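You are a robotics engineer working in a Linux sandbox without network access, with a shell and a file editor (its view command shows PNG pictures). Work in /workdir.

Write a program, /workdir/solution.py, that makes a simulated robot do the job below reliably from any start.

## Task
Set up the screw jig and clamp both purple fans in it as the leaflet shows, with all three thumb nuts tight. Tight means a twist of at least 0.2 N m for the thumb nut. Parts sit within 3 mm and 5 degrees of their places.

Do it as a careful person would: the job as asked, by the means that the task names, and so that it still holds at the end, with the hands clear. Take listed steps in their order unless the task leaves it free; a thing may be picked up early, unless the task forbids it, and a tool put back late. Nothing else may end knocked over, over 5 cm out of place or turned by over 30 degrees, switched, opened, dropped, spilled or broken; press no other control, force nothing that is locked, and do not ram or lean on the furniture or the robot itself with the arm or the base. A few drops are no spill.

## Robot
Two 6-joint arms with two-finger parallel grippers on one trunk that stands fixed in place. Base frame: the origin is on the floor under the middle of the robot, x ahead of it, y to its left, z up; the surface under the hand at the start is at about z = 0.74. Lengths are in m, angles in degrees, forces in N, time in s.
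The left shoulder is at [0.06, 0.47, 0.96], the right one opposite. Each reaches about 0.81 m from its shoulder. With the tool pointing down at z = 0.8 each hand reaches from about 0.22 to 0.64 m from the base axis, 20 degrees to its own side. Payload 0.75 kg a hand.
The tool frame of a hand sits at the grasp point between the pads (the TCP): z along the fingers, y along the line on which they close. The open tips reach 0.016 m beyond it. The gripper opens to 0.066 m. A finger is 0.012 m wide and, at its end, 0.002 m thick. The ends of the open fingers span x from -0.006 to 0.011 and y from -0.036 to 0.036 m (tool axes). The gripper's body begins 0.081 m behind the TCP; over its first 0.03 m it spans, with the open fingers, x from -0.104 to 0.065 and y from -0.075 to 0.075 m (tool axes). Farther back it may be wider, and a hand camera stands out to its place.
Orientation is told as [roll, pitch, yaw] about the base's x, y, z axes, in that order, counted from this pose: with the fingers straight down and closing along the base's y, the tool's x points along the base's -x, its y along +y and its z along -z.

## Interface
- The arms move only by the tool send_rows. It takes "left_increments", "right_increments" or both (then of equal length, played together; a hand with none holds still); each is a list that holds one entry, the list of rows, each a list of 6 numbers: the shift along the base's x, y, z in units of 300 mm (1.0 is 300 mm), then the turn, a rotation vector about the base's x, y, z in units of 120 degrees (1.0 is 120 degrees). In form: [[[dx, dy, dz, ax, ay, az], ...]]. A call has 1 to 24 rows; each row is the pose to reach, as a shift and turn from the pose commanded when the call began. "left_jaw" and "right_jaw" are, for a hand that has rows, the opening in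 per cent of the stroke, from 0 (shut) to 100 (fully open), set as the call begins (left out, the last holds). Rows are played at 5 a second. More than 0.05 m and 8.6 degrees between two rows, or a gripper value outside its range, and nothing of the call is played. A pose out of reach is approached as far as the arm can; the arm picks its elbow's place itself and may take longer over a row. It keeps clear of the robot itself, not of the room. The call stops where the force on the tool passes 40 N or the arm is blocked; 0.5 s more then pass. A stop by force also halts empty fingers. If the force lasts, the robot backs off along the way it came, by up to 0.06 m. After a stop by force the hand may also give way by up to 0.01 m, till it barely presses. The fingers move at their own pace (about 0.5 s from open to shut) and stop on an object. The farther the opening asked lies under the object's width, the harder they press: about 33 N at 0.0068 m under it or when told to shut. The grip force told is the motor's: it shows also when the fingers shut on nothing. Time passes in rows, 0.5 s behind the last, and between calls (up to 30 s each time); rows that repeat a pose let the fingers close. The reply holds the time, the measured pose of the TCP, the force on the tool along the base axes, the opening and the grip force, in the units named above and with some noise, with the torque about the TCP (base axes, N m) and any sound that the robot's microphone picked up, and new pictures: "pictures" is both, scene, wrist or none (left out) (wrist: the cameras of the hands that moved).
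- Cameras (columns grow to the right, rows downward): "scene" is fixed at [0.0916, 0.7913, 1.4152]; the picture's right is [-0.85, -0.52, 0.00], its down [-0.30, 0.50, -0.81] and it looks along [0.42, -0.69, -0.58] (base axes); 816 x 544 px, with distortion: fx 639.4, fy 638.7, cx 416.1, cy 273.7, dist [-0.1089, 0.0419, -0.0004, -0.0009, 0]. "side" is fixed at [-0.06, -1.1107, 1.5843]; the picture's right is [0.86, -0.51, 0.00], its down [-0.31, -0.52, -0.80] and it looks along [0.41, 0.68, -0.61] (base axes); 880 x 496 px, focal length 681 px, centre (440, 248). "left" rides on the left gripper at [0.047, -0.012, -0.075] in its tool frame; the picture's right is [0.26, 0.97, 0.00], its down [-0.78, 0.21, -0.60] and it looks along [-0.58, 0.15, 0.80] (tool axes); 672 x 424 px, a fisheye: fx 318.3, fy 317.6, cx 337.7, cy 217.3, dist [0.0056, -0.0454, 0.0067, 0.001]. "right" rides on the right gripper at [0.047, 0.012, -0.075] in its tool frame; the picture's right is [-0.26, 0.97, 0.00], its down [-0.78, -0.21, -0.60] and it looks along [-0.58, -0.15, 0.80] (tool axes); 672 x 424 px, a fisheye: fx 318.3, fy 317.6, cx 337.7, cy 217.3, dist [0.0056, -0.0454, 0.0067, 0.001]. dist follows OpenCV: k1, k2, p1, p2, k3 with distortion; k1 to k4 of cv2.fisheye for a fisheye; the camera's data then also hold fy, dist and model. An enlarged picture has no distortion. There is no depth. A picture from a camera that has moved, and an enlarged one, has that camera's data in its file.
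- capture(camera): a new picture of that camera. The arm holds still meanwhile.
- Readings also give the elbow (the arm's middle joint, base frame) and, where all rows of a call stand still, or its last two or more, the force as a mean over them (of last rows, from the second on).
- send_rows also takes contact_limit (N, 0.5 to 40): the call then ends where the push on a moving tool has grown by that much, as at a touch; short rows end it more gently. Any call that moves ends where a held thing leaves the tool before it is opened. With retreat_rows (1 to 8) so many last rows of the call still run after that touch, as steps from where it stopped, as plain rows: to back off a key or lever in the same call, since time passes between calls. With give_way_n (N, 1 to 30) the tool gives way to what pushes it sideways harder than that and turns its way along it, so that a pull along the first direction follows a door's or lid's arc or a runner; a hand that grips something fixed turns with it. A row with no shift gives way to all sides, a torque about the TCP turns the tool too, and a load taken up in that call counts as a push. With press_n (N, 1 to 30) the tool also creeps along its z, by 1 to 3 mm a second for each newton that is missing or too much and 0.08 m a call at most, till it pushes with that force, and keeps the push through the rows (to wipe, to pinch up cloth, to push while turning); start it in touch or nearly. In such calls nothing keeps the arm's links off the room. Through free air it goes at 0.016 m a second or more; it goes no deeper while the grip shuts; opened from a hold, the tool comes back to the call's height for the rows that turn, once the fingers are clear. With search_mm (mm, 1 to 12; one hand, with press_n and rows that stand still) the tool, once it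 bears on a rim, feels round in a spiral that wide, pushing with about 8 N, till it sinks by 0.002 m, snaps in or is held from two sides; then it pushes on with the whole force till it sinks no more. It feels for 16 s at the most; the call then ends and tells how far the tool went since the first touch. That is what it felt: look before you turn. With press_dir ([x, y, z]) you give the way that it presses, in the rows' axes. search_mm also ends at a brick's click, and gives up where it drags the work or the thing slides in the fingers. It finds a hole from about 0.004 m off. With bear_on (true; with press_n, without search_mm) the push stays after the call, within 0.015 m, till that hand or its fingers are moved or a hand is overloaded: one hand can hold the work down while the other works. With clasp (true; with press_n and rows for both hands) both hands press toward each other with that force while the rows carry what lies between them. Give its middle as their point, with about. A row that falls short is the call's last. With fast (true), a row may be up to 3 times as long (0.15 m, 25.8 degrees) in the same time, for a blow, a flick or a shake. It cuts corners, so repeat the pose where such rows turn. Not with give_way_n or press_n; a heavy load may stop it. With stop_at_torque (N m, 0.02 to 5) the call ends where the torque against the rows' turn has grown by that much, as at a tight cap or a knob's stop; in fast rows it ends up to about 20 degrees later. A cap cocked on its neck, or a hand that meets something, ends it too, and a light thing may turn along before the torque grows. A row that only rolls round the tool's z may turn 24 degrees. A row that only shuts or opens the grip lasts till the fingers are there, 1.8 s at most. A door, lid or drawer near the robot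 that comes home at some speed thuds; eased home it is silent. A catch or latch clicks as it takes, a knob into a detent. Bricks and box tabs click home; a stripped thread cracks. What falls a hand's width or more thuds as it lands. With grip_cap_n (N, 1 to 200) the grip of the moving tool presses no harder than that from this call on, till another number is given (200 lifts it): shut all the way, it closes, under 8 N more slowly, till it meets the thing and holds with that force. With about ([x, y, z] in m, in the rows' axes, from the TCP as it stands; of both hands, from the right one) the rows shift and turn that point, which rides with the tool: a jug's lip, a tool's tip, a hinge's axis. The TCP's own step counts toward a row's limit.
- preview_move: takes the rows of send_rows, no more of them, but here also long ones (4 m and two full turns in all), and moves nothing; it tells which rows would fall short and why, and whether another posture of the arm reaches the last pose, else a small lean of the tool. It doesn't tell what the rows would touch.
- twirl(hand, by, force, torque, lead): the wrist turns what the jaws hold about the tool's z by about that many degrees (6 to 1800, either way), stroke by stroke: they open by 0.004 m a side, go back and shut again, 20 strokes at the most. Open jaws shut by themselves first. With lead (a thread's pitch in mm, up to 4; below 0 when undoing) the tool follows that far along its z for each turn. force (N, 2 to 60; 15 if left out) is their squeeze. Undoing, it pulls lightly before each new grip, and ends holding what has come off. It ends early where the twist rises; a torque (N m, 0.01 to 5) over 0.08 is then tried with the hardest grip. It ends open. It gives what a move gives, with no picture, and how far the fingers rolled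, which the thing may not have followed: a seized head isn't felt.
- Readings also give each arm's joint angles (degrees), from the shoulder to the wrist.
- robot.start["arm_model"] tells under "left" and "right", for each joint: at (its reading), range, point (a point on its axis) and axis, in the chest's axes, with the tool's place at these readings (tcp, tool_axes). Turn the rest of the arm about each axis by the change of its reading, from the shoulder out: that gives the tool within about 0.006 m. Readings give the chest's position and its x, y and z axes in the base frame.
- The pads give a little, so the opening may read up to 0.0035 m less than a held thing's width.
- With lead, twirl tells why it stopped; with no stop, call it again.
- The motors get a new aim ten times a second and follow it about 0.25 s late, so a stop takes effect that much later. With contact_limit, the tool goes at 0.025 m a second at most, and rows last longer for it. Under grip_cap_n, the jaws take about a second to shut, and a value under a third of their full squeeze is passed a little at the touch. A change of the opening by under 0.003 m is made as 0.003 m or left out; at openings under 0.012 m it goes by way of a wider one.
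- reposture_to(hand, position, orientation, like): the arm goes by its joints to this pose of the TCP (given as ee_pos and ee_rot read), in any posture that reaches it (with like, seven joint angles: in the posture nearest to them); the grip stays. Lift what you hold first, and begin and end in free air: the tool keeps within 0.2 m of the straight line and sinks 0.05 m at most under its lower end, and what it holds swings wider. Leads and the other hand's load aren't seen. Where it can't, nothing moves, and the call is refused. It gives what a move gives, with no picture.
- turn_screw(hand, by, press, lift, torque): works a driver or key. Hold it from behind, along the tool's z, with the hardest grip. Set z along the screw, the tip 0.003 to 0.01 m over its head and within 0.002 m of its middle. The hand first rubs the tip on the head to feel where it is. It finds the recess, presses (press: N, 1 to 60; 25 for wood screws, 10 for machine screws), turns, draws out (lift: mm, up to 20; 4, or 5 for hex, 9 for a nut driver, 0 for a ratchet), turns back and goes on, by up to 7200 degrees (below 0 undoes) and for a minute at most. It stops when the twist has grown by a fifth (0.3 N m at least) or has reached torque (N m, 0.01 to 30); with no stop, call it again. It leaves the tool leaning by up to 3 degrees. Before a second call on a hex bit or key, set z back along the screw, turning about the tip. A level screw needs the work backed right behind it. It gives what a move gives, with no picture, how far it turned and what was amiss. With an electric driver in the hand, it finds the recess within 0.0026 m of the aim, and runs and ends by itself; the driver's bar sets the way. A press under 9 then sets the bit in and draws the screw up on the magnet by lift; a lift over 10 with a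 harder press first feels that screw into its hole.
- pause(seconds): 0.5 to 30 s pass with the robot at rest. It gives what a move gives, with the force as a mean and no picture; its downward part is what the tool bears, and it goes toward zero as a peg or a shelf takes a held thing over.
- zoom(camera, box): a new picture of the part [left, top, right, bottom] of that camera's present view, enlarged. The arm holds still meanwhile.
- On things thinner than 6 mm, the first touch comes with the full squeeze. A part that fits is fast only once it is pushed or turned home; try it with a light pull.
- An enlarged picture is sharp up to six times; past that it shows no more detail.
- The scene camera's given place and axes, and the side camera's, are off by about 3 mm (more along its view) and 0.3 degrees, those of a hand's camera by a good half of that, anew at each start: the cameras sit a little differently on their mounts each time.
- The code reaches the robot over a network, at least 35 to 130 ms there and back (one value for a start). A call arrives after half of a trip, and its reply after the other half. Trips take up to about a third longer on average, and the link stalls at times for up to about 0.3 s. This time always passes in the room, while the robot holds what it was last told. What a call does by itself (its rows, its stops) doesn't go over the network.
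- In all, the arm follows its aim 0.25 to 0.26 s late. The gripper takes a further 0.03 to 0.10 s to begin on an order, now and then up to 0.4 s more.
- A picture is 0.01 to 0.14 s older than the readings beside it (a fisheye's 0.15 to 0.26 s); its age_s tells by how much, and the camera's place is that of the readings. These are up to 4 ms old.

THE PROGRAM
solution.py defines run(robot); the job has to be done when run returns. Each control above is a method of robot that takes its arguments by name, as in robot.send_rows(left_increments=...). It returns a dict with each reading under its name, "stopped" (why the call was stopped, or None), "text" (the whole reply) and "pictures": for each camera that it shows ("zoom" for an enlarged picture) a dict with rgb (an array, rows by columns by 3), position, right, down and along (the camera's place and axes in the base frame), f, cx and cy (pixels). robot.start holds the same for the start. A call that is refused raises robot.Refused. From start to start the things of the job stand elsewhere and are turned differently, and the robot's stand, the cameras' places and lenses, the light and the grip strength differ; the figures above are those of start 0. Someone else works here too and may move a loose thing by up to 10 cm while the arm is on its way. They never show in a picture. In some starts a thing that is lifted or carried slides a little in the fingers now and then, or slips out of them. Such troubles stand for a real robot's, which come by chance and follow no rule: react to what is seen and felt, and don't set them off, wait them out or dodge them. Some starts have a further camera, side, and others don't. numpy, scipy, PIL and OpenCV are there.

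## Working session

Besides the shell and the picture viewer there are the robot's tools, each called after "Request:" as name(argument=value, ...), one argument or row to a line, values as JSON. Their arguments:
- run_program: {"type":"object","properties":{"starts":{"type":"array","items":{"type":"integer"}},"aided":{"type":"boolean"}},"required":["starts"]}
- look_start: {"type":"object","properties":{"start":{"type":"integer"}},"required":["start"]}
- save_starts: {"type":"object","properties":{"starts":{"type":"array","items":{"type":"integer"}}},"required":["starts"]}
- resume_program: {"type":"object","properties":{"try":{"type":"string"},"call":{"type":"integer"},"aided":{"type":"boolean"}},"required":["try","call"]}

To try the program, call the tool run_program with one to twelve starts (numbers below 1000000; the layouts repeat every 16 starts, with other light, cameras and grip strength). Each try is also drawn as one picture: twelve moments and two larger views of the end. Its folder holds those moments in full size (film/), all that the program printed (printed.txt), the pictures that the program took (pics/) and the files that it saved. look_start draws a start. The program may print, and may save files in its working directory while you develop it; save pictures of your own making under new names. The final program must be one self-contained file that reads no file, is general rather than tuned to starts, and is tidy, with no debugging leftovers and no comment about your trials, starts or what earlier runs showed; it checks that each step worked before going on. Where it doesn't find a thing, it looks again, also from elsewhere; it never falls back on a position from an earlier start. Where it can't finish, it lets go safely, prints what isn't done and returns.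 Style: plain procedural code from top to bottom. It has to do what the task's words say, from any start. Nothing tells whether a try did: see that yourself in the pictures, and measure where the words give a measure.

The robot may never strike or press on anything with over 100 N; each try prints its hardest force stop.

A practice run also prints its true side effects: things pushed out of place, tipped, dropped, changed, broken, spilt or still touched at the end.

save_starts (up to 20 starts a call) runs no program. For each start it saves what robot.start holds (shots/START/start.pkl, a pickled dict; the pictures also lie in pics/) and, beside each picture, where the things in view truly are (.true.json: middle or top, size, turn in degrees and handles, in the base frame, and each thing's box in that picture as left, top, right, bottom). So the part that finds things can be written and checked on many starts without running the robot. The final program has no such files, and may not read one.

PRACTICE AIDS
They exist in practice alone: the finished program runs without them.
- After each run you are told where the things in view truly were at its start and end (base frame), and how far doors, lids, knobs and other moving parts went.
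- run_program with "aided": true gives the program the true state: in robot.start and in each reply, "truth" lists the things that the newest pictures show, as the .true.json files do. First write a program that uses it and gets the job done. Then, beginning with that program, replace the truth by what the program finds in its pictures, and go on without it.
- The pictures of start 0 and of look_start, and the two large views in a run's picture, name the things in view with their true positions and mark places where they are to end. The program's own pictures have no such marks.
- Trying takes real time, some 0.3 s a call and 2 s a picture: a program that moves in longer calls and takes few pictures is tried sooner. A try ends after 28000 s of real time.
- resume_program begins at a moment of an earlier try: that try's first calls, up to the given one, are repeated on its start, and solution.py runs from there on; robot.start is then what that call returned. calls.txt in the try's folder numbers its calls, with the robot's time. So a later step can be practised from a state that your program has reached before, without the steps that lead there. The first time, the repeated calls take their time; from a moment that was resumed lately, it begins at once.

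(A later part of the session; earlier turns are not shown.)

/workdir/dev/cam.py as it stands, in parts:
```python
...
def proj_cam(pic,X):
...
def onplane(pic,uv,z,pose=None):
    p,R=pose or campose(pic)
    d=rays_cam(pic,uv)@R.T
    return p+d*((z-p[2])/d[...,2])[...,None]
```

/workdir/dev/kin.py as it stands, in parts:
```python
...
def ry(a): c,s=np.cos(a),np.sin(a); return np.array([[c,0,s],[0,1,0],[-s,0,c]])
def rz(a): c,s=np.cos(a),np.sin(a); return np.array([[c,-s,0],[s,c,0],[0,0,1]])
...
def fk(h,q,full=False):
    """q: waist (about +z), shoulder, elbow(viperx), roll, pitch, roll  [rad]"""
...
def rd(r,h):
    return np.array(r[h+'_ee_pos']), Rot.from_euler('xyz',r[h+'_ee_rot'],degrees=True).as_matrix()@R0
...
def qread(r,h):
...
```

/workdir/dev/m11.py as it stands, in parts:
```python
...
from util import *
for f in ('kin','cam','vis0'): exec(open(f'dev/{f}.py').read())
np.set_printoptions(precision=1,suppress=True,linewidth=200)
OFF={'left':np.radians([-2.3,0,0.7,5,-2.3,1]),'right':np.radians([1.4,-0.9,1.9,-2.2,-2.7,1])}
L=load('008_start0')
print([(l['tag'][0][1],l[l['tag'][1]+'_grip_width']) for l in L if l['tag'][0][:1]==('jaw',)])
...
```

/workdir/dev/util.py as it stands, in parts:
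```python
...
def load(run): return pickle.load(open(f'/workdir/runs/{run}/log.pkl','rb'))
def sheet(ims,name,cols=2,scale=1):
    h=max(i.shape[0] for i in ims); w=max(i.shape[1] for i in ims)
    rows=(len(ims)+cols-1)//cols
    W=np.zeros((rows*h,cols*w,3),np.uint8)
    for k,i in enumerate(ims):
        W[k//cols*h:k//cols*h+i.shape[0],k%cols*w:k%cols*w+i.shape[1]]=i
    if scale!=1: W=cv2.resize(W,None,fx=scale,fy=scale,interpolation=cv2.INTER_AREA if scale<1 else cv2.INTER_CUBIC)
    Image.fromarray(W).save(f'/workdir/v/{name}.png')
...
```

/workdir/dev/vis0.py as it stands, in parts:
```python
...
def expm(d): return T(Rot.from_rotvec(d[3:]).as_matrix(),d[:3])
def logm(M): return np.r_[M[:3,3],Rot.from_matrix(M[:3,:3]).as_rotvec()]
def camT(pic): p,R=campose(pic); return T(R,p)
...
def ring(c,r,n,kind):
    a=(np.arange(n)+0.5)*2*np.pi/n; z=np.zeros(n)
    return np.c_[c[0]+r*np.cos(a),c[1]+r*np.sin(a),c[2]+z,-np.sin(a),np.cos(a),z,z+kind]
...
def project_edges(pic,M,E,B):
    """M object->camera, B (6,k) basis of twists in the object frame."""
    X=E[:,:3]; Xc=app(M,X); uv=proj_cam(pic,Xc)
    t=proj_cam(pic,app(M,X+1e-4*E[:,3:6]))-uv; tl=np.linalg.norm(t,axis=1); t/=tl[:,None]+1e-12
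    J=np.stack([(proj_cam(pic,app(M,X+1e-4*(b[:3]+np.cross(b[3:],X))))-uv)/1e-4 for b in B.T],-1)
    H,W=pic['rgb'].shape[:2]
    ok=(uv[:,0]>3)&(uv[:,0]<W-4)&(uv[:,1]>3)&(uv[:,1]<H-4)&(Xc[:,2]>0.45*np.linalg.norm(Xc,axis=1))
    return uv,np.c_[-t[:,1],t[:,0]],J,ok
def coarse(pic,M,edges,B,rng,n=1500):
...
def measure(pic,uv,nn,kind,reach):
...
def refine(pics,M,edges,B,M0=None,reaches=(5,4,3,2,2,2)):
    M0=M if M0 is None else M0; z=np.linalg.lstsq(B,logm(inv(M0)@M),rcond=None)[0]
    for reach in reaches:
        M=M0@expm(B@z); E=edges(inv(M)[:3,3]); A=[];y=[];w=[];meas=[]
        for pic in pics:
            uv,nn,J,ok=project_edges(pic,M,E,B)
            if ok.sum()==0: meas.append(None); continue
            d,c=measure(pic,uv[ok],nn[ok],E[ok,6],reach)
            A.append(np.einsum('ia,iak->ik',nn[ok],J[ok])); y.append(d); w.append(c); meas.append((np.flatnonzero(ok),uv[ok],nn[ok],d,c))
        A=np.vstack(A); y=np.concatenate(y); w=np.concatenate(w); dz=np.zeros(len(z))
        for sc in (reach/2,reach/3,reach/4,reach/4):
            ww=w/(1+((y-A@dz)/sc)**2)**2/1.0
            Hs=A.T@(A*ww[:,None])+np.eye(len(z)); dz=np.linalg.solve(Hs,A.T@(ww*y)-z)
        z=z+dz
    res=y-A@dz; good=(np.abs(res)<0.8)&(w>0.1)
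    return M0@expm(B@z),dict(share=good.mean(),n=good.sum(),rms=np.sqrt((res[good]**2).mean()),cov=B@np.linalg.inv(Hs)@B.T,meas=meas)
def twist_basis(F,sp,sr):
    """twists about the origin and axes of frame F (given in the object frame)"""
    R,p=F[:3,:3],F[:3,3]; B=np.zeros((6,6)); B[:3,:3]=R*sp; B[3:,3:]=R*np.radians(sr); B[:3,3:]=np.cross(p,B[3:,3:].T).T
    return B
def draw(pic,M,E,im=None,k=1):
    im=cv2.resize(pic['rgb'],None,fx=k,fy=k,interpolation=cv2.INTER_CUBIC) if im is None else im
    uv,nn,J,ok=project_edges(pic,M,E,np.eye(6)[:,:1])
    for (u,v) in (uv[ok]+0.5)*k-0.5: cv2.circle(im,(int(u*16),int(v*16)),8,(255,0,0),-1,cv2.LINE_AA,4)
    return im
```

View /workdir/v/a.png

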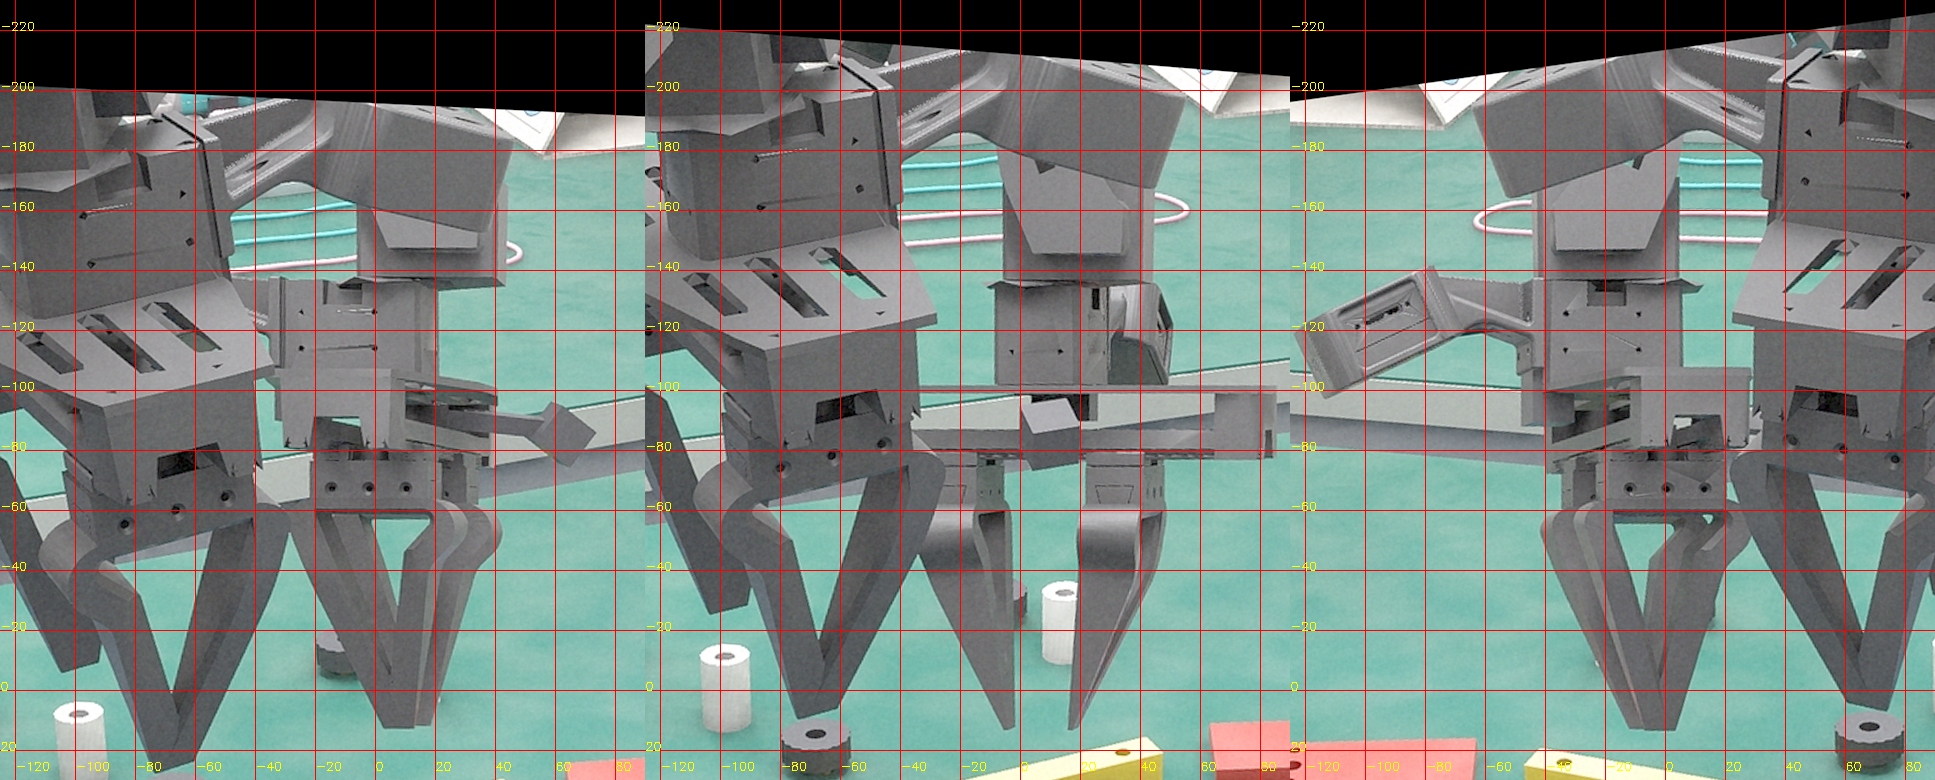

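```bash
cd /workdir; cat > dev/dim.py <<'E'
import sys,time,json; sys.path.insert(0,'dev')
from util import *
from scipy.optimize import least_squares
for f in ('kin','cam','vis0'): exec(open(f'dev/{f}.py').read())
np.set_printoptions(precision=2,suppress=True,linewidth=200)
OFF={'left':np.radians([-2.3,0,0.7,5,-2.3,1]),'right':np.radians([1.4,-0.9,1.9,-2.2,-2.7,1])}
def sg(a,b,n,kind=0):
    a,b=np.array(a,float),np.array(b,float); return seg(a,b,np.linalg.norm(b-a)/(n+0.5),kind)
def arc(c,r,eye,n,side):
    a0=np.arctan2(eye[1]-c[1],eye[0]-c[0])+(np.pi if side<0 else 0); a=a0+np.linspace(-1.3,1.3,n); z=np.zeros(n)
    return np.c_[c[0]+r*np.cos(a),c[1]+r*np.sin(a),c[2]+z,-np.sin(a),np.cos(a),z,z]
def fl(c,r,z0,z1,eye,n):
    d=eye[:2]-c; a=np.arctan2(d[1],d[0]); b=np.arccos(min(1,r/np.linalg.norm(d)))
    return np.vstack([sg([c[0]+r*np.cos(a+s*b),c[1]+r*np.sin(a+s*b),z0],[c[0]+r*np.cos(a+s*b),c[1]+r*np.sin(a+s*b),z1],n) for s in (1,-1)])
def rect(x0,x1,y0,y1,z,n,m): return np.vstack([sg((x0,y0,z),(x1,y0,z),n),sg((x0,y1,z),(x1,y1,z),n),sg((x0,y0,z),(x0,y1,z),m),sg((x1,y0,z),(x1,y1,z),m)])
def base(x,y,h,eye,n,m):
    E=[]
    if abs(eye[1])>y+10: s=np.sign(eye[1]); E.append(sg((-x,s*y,0),(x,s*y,0),n))
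    if abs(eye[0])>x+10: s=np.sign(eye[0]); E.append(sg((s*x,-y,0),(s*x,y,0),m))
    return E
def dimfit(edges,g,free,views,reaches=(6,4,3,2,2),name=None,k=1):
    """views: (pic, M object->camera in metres, basis)"""
    g=dict(g); Ms=[v[1] for v in views]; eyes=[inv(M)[:3,3]*1000 for M in Ms]
    def ed(g,i):
        E=np.vstack(edges(eyes[i],g)); E[:,:3]/=1000; return E
    zs=[np.zeros(v[2].shape[1]) for v in views]
    for reach in reaches:
        Ms=[v[1]@expm(v[2]@z) for v,z in zip(views,zs)]; eyes=[inv(M)[:3,3]*1000 for M in Ms]
        nz=sum(map(len,zs)); A=[];y=[];w=[];o=len(free)
        for i,(pic,M0,B) in enumerate(views):
            E=ed(g,i); uv,nn,J,ok=project_edges(pic,Ms[i],E,B); a=np.zeros((len(E),len(free)+nz))
            a[:,o:o+B.shape[1]]=np.einsum('ia,iak->ik',nn,J); o+=B.shape[1]
            for j,f in enumerate(free): a[:,j]=((proj_cam(pic,app(Ms[i],ed(dict(g,**{f:g[f]+1e-3}),i)[:,:3]))-uv)*nn).sum(1)/1e-3
            if not ok.any(): continue
            d,c=measure(pic,uv[ok],nn[ok],E[ok,6],reach); A.append(a[ok]); y.append(d); w.append(c)
        A=np.vstack(A); y=np.concatenate(y); w=np.concatenate(w); dz=np.zeros(A.shape[1]); z=np.r_[np.zeros(len(free)),np.concatenate(zs)]
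        for sc in (reach,reach/2,reach/3,reach/4,reach/4):
            ww=w/(1+((y-A@dz)/sc)**2)**2; Hs=A.T@(A*ww[:,None])+np.eye(len(z))*0.1; dz=np.linalg.solve(Hs,A.T@(ww*y)-z*0.1)
        for j,f in enumerate(free): g[f]+=dz[j]
        o=len(free)
        for i in range(len(zs)): zs[i]=zs[i]+dz[o:o+len(zs[i])]; o+=len(zs[i])
    r=y-A@dz; good=(abs(r)<1)&(w>.1); sd=np.sqrt(np.diag(np.linalg.inv(Hs)))*0.4
    print(' '.join('%s=%.2f(%.2f)'%(f,g[f],sd[j]) for j,f in enumerate(free)),'| n',good.sum(),'/',len(r),'rms %.2f'%r[good].std())
    Ms=[v[1]@expm(v[2]@z) for v,z in zip(views,zs)]
    return g,Ms,[draw(v[0],M,ed(g,i),k=k) for i,(v,M) in enumerate(zip(views,Ms))]
def plate2(eye,g):
    E=[rect(-g['W'],g['W'],-g['D'],g['D'],0,120,120)]
    for s in (1,-1):
        for x in (g['h1'],g['h2']): E.append(ring((s*x+g['hx'],g['hy'],0),g['hr'],30,0))
        c=s*g['cx']+g['ox']; E.append(ring((c,g['cy'],0),g['cr'],120,1))
        for t in (1,-1): E.append(sg((c+t*g['lw'],g['ly0']+2,0),(c+t*g['lw'],10,0),40,1))
        E.append(sg((c-g['lw']+2,g['ly0'],0),(c+g['lw']-2,g['ly0'],0),16,1))
        c=np.array([s*g['sx'],g['sy']]); E+=[fl(c,g['sr'],3,38,eye,30),arc((*c,0),g['sr'],eye,8,1),arc((*c,g['sh']),g['sr']-g['ch'],eye,10,-1),fl(c,g['tr'],46,56,eye,10)]
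        for x,y in ((g['d1'],g['dy']),(g['d2'],g['dy']),(g['tx'],g['ty'])):
            c=np.array([s*x+g['dx'],y]); E+=[fl(c,g['dr'],2,9,eye,8),arc((*c,0),g['dr'],eye,8,1),ring((*c,g['dh']),g['dr']-g['dc'],16,0)]
    c=np.array([g['mx'],g['my']]); E+=[fl(c,g['sr'],3,44,eye,30),arc((*c,0),g['sr'],eye,8,1),arc((*c,g['mh']),g['sr']-g['ch'],eye,10,-1)]
    c=np.array([g['mx'],g['ry']]); E+=[fl(c,g['rr'],3,44,eye,30),arc((*c,0),g['rr'],eye,5,1),arc((*c,g['rh']),1.2,eye,5,-1)]
    return E
G0=dict(PG,hx=0,dx=0,mx=0,dy=-61.5,ch=1,dc=1,tr=4)
E
cat > dev/m12.py <<'E'
exec(open('dev/dim.py').read())
rng=np.random.default_rng(0); views=[]
for run,PL,tags in (('005_start12',T(rz(-np.pi/2),[0.445,0.05,0.756]),('plate','platez')),('004_start0',T(rz(-np.pi/2),[0.495,0,0.756]),('zoom',))):
  L=load(run)
  for cam in ('scene','side'):
    pics=[l['pics']['zoom'] for l in L if l['tag'][0] in tags and l['tag'][1]==cam]
    if run[:3]=='004': pics=pics[:5 if cam=='scene' else 3]
    M0=inv(camT(pics[0]))@PL; B=twist_basis(np.eye(4),0.004,0.3)
    M,sc=coarse(pics[0],M0,plate_edges,B,rng); M,info=refine(pics,M,plate_edges,B,M0); print(run,cam,info['n'],info['rms'],logm(inv(M0)@M)*1000)
    views+=[(p,M,twist_basis(np.eye(4),0.0005,0.03)) for p in pics]
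g,Ms,ims=dimfit(plate2,G0,[k for k in G0 if k not in('W',)],views,reaches=(4,4,3,3,2,2))
pickle.dump((g,Ms),open('dev/m12.pkl','wb'))
sheet([ims[i] for i in (1,3,7,9)],'a',2)
E
python dev/m12.py
```

```text
005_start12 scene 1227 0.32514005006922686 [ 0.86 -4.35  1.17 -3.7  -4.79 -2.36]
005_start12 side 1108 0.28626045737342515 [-2.33  1.   -0.38  1.95  3.6  -0.1 ]
004_start0 scene 496 0.2894884777732797 [-10.72   1.62  10.93   4.15  11.19   8.33]
004_start0 side 454 0.23978141390885932 [ 1.69  3.62  5.61  2.35  1.79 -2.17]
D=124.91(0.01) h1=24.71(0.02) h2=99.39(0.02) hy=92.33(0.02) hr=6.27(0.01) cx=62.15(0.01) cy=55.01(0.01) cr=44.74(0.01) ox=0.35(0.01) lw=17.94(0.01) ly0=-87.04(0.02) sx=118.07(0.01) sy=-61.48(0.01) d1=37.82(0.01) d2=86.26(0.01) tx=75.07(0.02) ty=-96.57(0.02) my=54.99(0.02) ry=68.97(0.02) sr=3.95(0.00) dr=2.96(0.01) rr=1.96(0.01) sh=56.91(0.08) mh=66.72(0.10) rh=49.44(0.06) dh=12.08(0.01) hx=-0.05(0.02) dx=0.01(0.01) mx=0.04(0.02) dy=-61.52(0.01) ch=0.95(0.07) dc=0.99(0.01) tr=3.98(0.01) | n 10756 / 18841 rms 0.28
```

View /workdir/v/a.png

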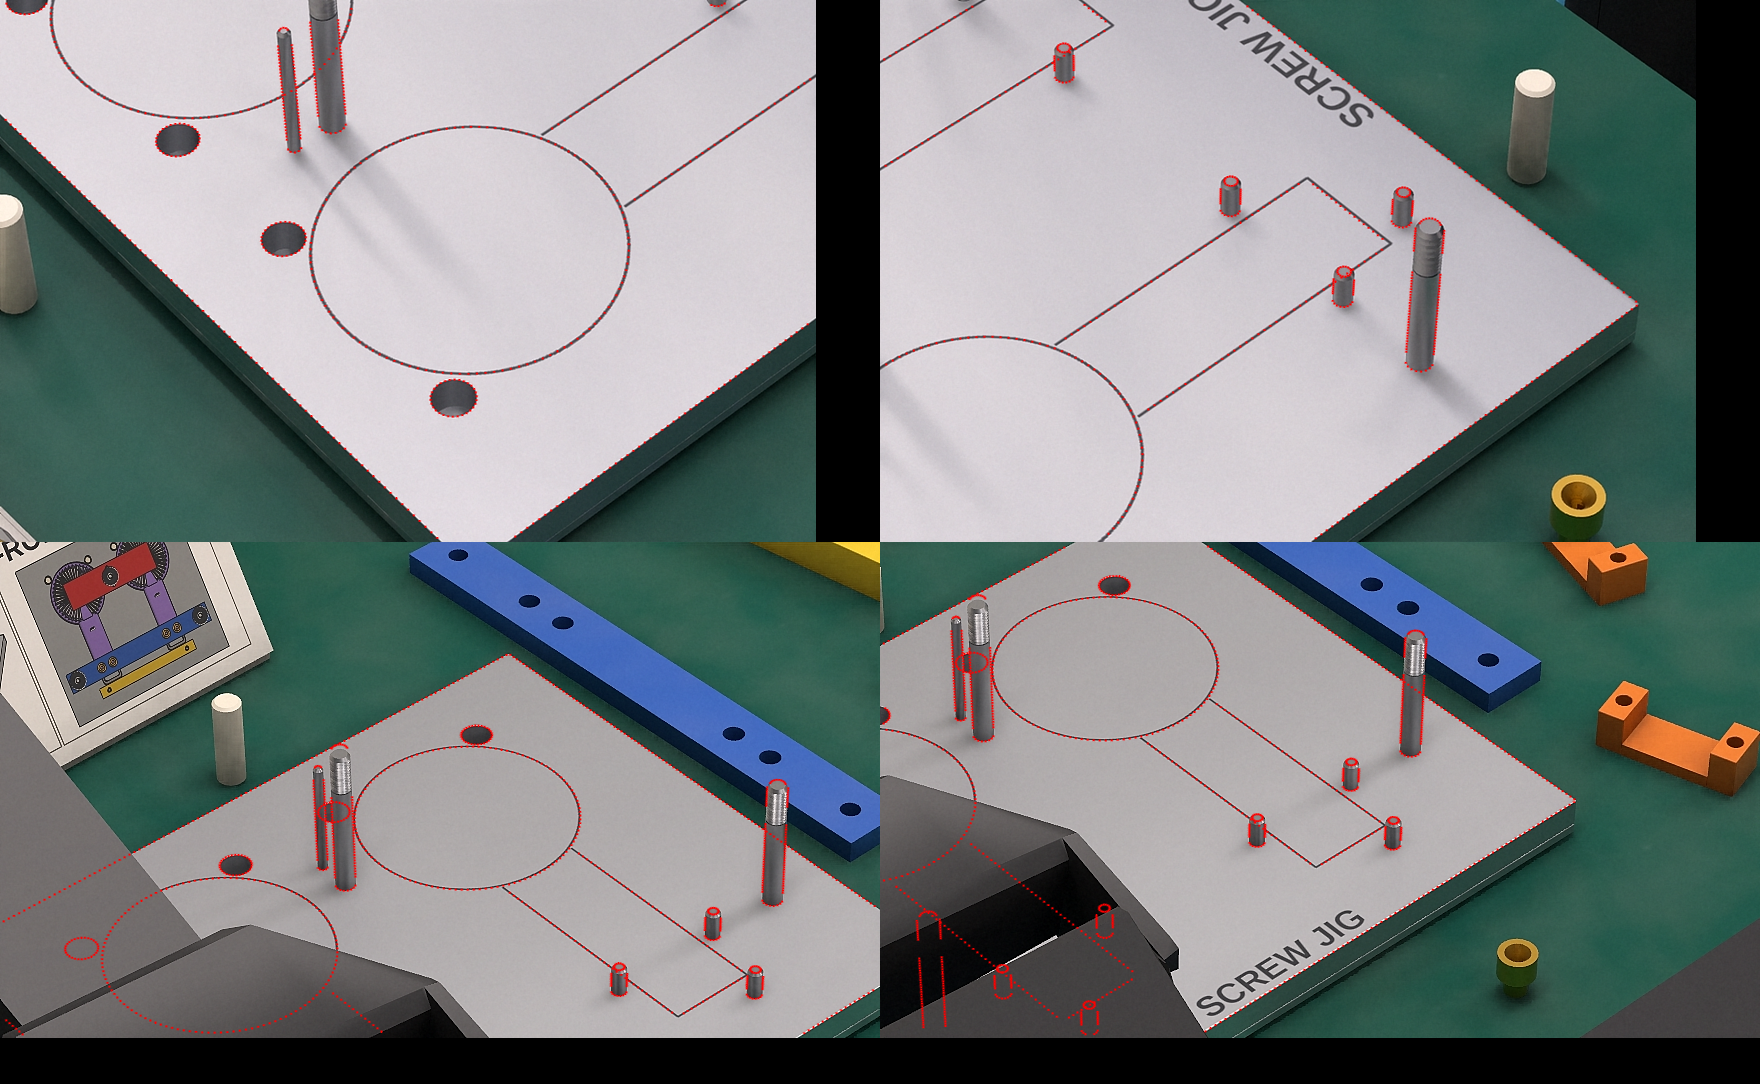

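```bash
cd /workdir; cat >> dev/dim.py <<'E'
def pin2(e,g):
    c=np.zeros(2); r,h,k=g['r'],g['h'],g['c']
    return [fl(c,r,3,h-3,e,40),arc((0,0,h),r-k,e,20,-1) if abs(e[2]-h)<np.hypot(*e[:2]) else arc((0,0,h-k),r,e,20,-1),arc((0,0,h-k),r,e,20,1),arc((0,0,g['cb']),r,e,20,1)]
def sleeve2(e,g):
    c=np.zeros(2); r,h=g['r'],g['h']
    return [fl(c,r,1,h-1,e,40),ring((0,0,h),r,50,0),arc((0,0,0),r,e,20,1),arc((0,0,h-g['c']),g['b'],e,20,-1)]
def bush2(e,g):
    c=np.zeros(2); r,h=g['r'],g['h']; E=[fl(c,r,g['s']+.5,h-.5,e,20),ring((0,0,h),r,50,0),ring((0,0,h),g['b'],40,0),arc((0,0,g['s']),r,e,20,1)]
    if np.hypot(*e[:2])>0.7*e[2]: E+=[fl(c,g['k'],1.2,5,e,10),arc((0,0,g['c']),g['k'],e,20,1)]
    return E
def nut2(e,g):
    c=np.zeros(2); r,h=g['r'],g['h']
    return [fl(c,g['R'],g['s']+.5,h-.5,e,20),ring((0,0,h),r,90,0),ring((0,0,h),g['b'],54,0),arc((0,0,g['s']),r,e,40,1)]
def saddle2(e,g):
    x,y,h,i,f=g['x'],g['y'],g['h'],g['i'],g['f']
    E=[rect(i,x,-y,y,h,12,24),rect(-x,-i,-y,y,h,12,24),sg((-i+8,y,f),(i-8,y,f),20),sg((-i+8,-y,f),(i-8,-y,f),20),ring((g['p'],0,h),g['b'],24,0),ring((-g['p'],0,h),g['b'],24,0)]
    return E+base(x,y,h,e,40,20)
def bar2(holes):
    def f(e,g): return [rect(-g['x'],g['x'],-g['y'],g['y'],g['h'],100,20)]+base(g['x'],g['y'],g['h'],e,100,20)+[ring((x,y,g['h']),r,24,0) for x,y,r in holes(g)]
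    return f
tail2=bar2(lambda g:[(s*g['p'],0,g['b']) for s in (1,-1)])
bridge2=bar2(lambda g:[(s*g[p],0,g[b]) for s in (1,-1) for p,b in (('p','b'),('p1','b1'),('p2','b1'))])
clamp2=bar2(lambda g:[(0,0,g['b']),(0,g['p'],g['b1']),(0,-g['p'],g['b1'])])
rack2=bar2(lambda g:[])
def mm(f,g):
    def ed(eye):
        E=np.vstack(f(eye*1000,g)); E[:,:3]/=1000; return E
    return ed
def lock(pic,M0,f,g,B,rng,tries=3):
    best=None
    for k in range(tries):
        M,sc=coarse(pic,M0,mm(f,g),B,rng)
        if best is None or sc>best[0]: best=sc,M
    for k in list(pic):
        if k=='resp' or isinstance(k,tuple): del pic[k]
    return best[1]
E
cat > dev/m13.py <<'E'
exec(open('dev/dim.py').read())
rng=np.random.default_rng(0)
g0,Ms=pickle.load(open('dev/m12.pkl','rb'))
L=load('005_start12'); Z={c:[l['pics']['zoom'] for l in L if l['tag'][0] in ('plate','platez','part') and l['tag'][1]==c] for c in ('scene','side')}
M={'scene':Ms[2]@T(None,[0,0,0]),'side':Ms[7]}
def pl3(e,g): return [rect(-145,145,-125,125,0,120,120),arc((0,55,g['mh']),3,e,10,-1)]+[a+[0,0,-g['t'],0,0,0,0] for a in base(145,125,0,e,100,100)]
views=[(p,M[c],twist_basis(np.eye(4),0.0001,0.01)) for c in Z for p in Z[c][1:5]]
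for t in (12,16,18): dimfit(pl3,dict(mh=64.5,t=t),['mh','t'],views)
pickle.dump(M,open('dev/m13.pkl','wb'))
tr=json.load(open('shots/12/pics/000_side.true.json'))['things']
PL=T(rz(-np.pi/2),[0.445,0.05,0.758])
def seen(c,pose):
    Mo=M[c]@inv(PL)@pose; out=[]
    for p in Z[c]:
        uv=proj_cam(p,Mo[:3,3]); H,W=p['rgb'].shape[:2]
        if 30<uv[0]<W-30 and 60<uv[1]<H-30 and p['f']>1500: out.append((p['f'],p))
    return [(p,Mo) for f,p in sorted(out,key=lambda a:-a[0])[:2]]
ims=[]
def flat(z): return twist_basis(np.eye(4),np.array([.002,.002,z]),np.array([.01,.01,1.5]))
for name,f,g,free in (('locating pin',pin2,dict(r=6,h=40,c=1,cb=1),['r','h','c']),('spacer sleeve',sleeve2,dict(r=9.5,h=32,b=4.4,c=1),['r','h','b']),('guide bush',bush2,dict(r=7.5,h=19.5,b=5,s=9,k=4.5,c=.5),['r','h','b','s','k']),('handle saddle',saddle2,dict(x=30,y=11,h=18,i=18.7,f=7,p=24.2,b=3.4),list('xyhifpb')),('tail stop',tail2,dict(x=90,y=8,h=20,p=75,b=3.4),list('xyhpb'))):
    views=[]
    for t in tr:
        if t['name']!=name: continue
        pose=T(rz(np.radians(t['yaw'])),t['centre'][:2]+[0.74])
        for c in ('scene',):
            for p,Mo in seen(c,pose): views.append((p,lock(p,Mo,f,g,flat(1e-5),rng),flat(1e-5)))
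    print(name,len(views),[ (logm(inv(v[1])@v[1])*1000)[:0] for v in views[:0]]); _,_,im=dimfit(f,g,free,views); ims+=im[:1]
pic=pickle.load(open('shots/12/start.pkl','rb'))['pictures']['scene']
cam=PL@inv(M['scene'])
def at(i,uv,z): return onplane(Z['scene'][i],np.array(uv,float)/0.7,z,(cam[:3,3],cam[:3,:3]))
a,b=at(5,(93,301),0.75),at(5,(488,72),0.75); print('bridge',np.linalg.norm(a-b)); BR=T(rz(np.arctan2(*(b-a)[1::-1])),[*((a+b)/2)[:2],0.74])
a,b=at(9,(865-571,478-379),0.748),at(9,(856-571,661-379),0.748); CL=T(rz(np.arctan2(*(b-a)[1::-1])),[*((a+b)/2)[:2],0.74]); print('clamp',np.linalg.norm(a-b))
NU=[T(None,[*at(i,uv,0.758)[:2],0.74]) for i,uv in ((8,(144,532-379)),(10,(1175-1142,607-379)),(10,(1342-1142,711-379)),(9,(1096-571,500-379)))]
for name,f,g,free,poses in (('bridge',bridge2,dict(x=132,y=15,h=10,p=118,b=4.5,p1=51.5,p2=72.5,b1=4.8),['x','y','h','p','b','p1','p2','b1'],[BR]),('clamp',clamp2,dict(x=80,y=21,h=8,p=14,b=4.5,b1=2.7),['x','y','h','p','b','b1'],[CL]),('nut',nut2,dict(r=14.5,R=15,h=18,b=4.3,s=6),['r','R','h','b','s'],NU)):
    views=[(p,lock(p,Mo,f,g,flat(1e-5),rng),flat(1e-5)) for pose in poses for p,Mo in seen('scene',pose)]
    if name=='bridge': views=[(Z['scene'][i],views[0][1],flat(1e-5)*0.1) for i in (5,6,7)]
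    print(name,len(views)); _,_,im=dimfit(f,g,free,views); ims+=im[:1]
sheet(ims,'a',3,0.75)
E
python dev/m13.py
```

```text
mh=64.67(0.04) t=12.48(0.03) | n 1520 / 2033 rms 0.18
mh=64.67(0.04) t=15.79(0.02) | n 1514 / 2022 rms 0.14
mh=64.67(0.04) t=15.79(0.02) | n 1514 / 2022 rms 0.14
locating pin 4 []
r=6.06(0.01) h=38.71(0.09) c=0.12(0.08) | n 559 / 560 rms 0.12
spacer sleeve 3 []
r=10.05(0.01) h=32.53(0.03) b=4.29(0.03) | n 502 / 510 rms 0.10
guide bush 6 []
r=7.49(0.01) h=19.30(0.06) b=4.93(0.01) s=9.22(0.07) k=4.34(0.04) | n 1028 / 1140 rms 0.22
handle saddle 4 []
x=29.93(0.01) y=10.97(0.01) h=17.64(0.02) i=18.73(0.01) f=5.46(0.03) p=24.23(0.02) b=3.36(0.01) | n 1155 / 1168 rms 0.16
tail stop 2 []
x=90.04(0.02) y=7.95(0.01) h=19.59(0.02) p=75.14(0.03) b=3.40(0.02) | n 684 / 684 rms 0.07
bridge 0.23600159708044416
clamp 0.16118846496411318
bridge 3
x=133.19(0.02) y=15.08(0.01) h=9.98(0.02) p=118.12(0.02) b=4.28(0.02) p1=51.55(0.02) p2=72.57(0.02) b1=4.57(0.01) | n 1184 / 1185 rms 0.06
clamp 1
x=80.17(0.05) y=20.95(0.01) h=7.57(0.06) p=14.03(0.04) b=4.48(0.04) b1=2.68(0.03) | n 385 / 432 rms 0.13
nut 4
r=14.09(0.02) R=14.32(0.02) h=17.97(0.66) b=4.29(0.01) s=6.84(0.67) | n 853 / 896 rms 0.41
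```

View /workdir/v/a.png

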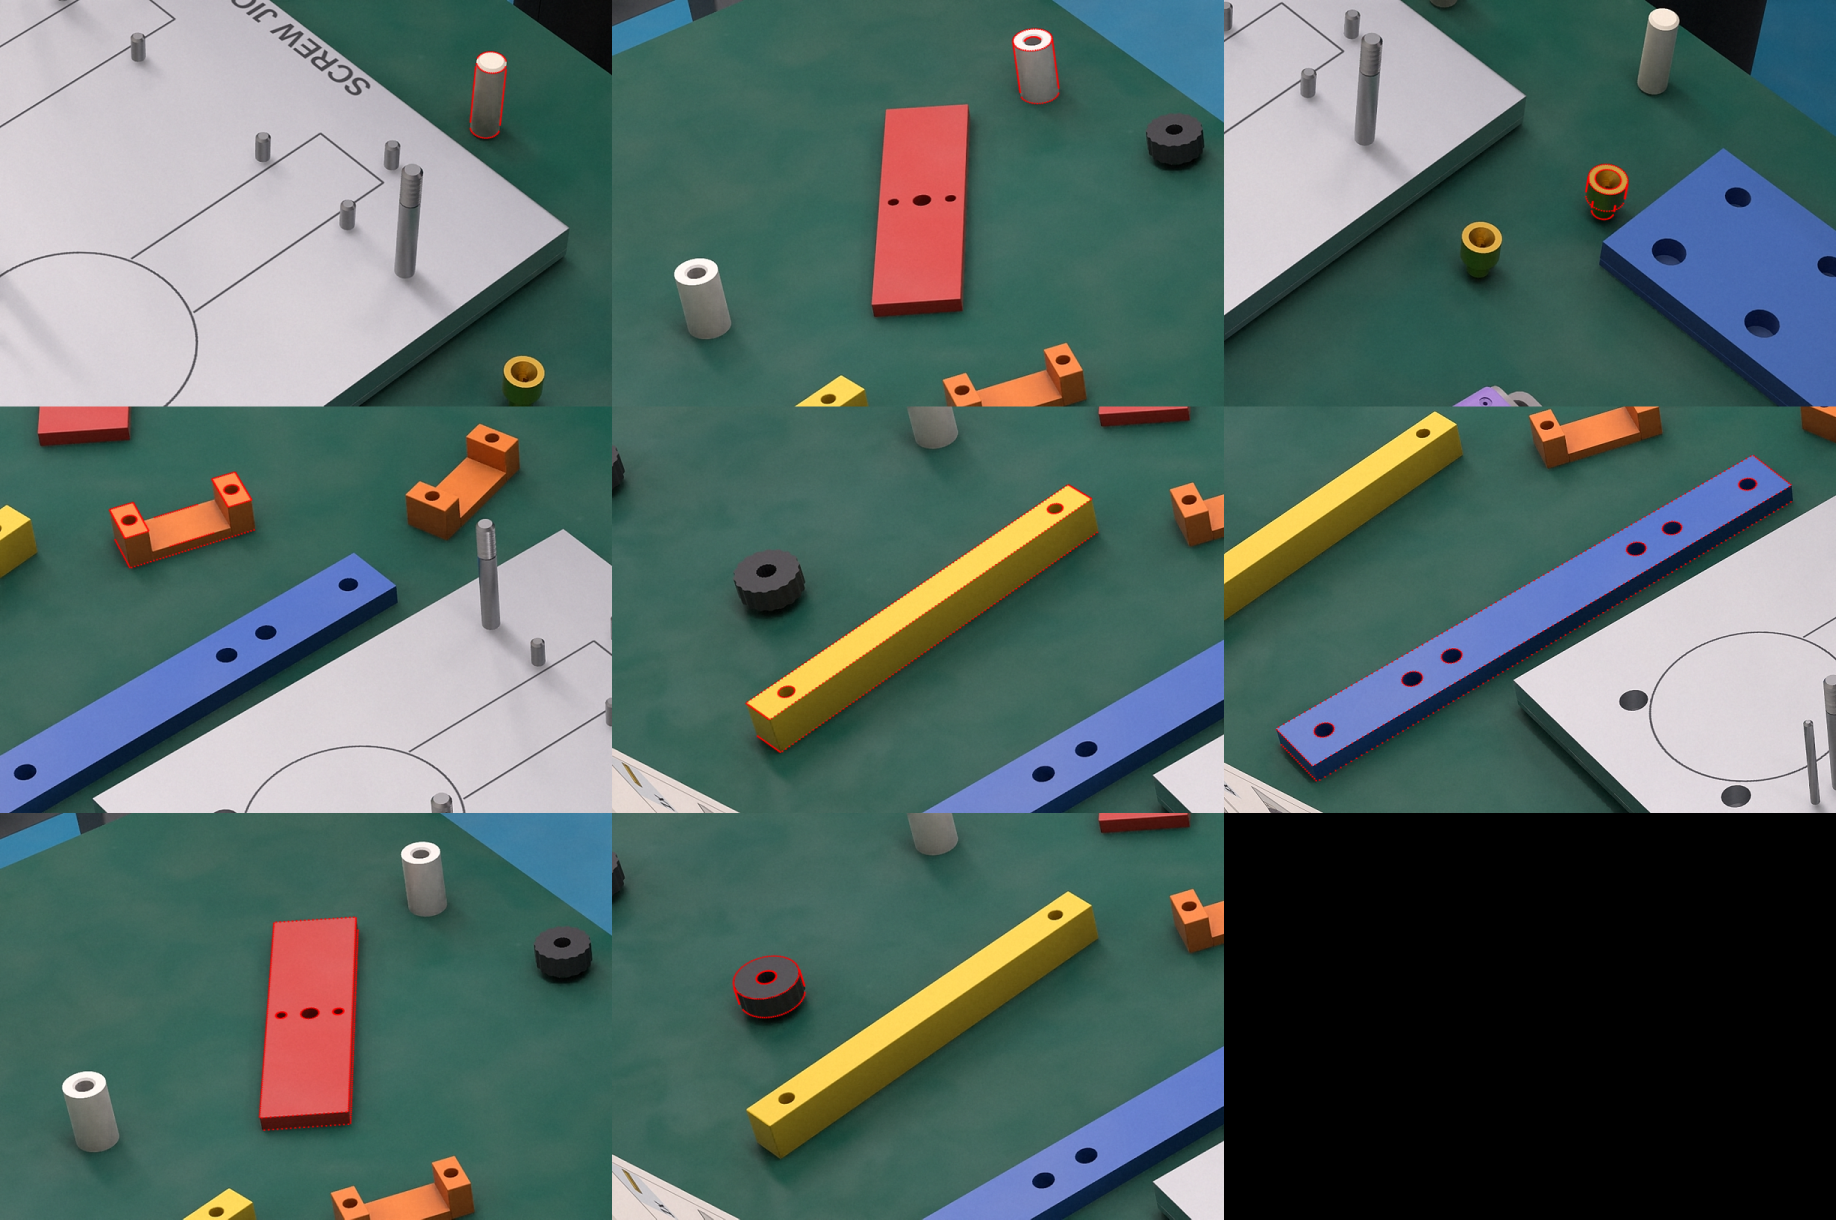

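```bash
cd /workdir; cat > dev/m14.py <<'E'
exec(open('dev/dim.py').read())
L=load('008_start0')
def truecam(r,h,pic):
    p,R=fk(h,qread(r,h)+OFF[h]); return T(R,p)@inv(T(*rd(r,h)[::-1]))@camT(pic)
V=[(L[i+1]['pics']['zoom'],truecam(l,'left',l['pics']['left'])) for i,l in enumerate(L) if l['tag'][0]==('fan','wide')]
def fanpose(c,yaw): return T(rz(np.radians(yaw+90))@ry(np.radians(-4)),c)@T(None,[0.0485,0,-0.021])
F=[fanpose([0.56,0.241,0.761],-91),fanpose([0.55,0.36,0.761],-90)]
ims=[]
def rect_(pic,C,P,pl,off):
    s=4.; a,b=np.meshgrid(np.arange(-160,60,1/s),np.arange(55,-55,-1/s))
    X=np.stack([a,b,0*a+off] if pl=='xy' else [a,0*a+off,b+15],-1)/1000
    uv=proj_cam(pic,app(inv(C)@P,X)).astype(np.float32); im=cv2.remap(pic['rgb'],uv[...,0],uv[...,1],cv2.INTER_CUBIC)
    for v in range(-160,60,20): cv2.line(im,(int((v+160)*s),0),(int((v+160)*s),2000),(255,0,0)); cv2.putText(im,str(v),(int((v+160)*s),430),0,0.4,(255,255,0))
    for v in range(-40,61,20):
        w=int((55-v+(15 if pl!='xy' else 0))*s); cv2.line(im,(0,w),(2000,w),(255,0,0)); cv2.putText(im,str(v),(0,w),0,0.4,(255,255,0))
    return im
ims=[rect_(*V[0],F[0],'xy',32),rect_(*V[2],F[1],'xz',18),rect_(*V[1],F[1],'xy',32),rect_(*V[2],F[0],'xz',0)]
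pickle.dump((V,F),open('dev/m14.pkl','wb'))
sheet(ims,'a',2)
E
python dev/m14.py
```

```text
(no output)
```

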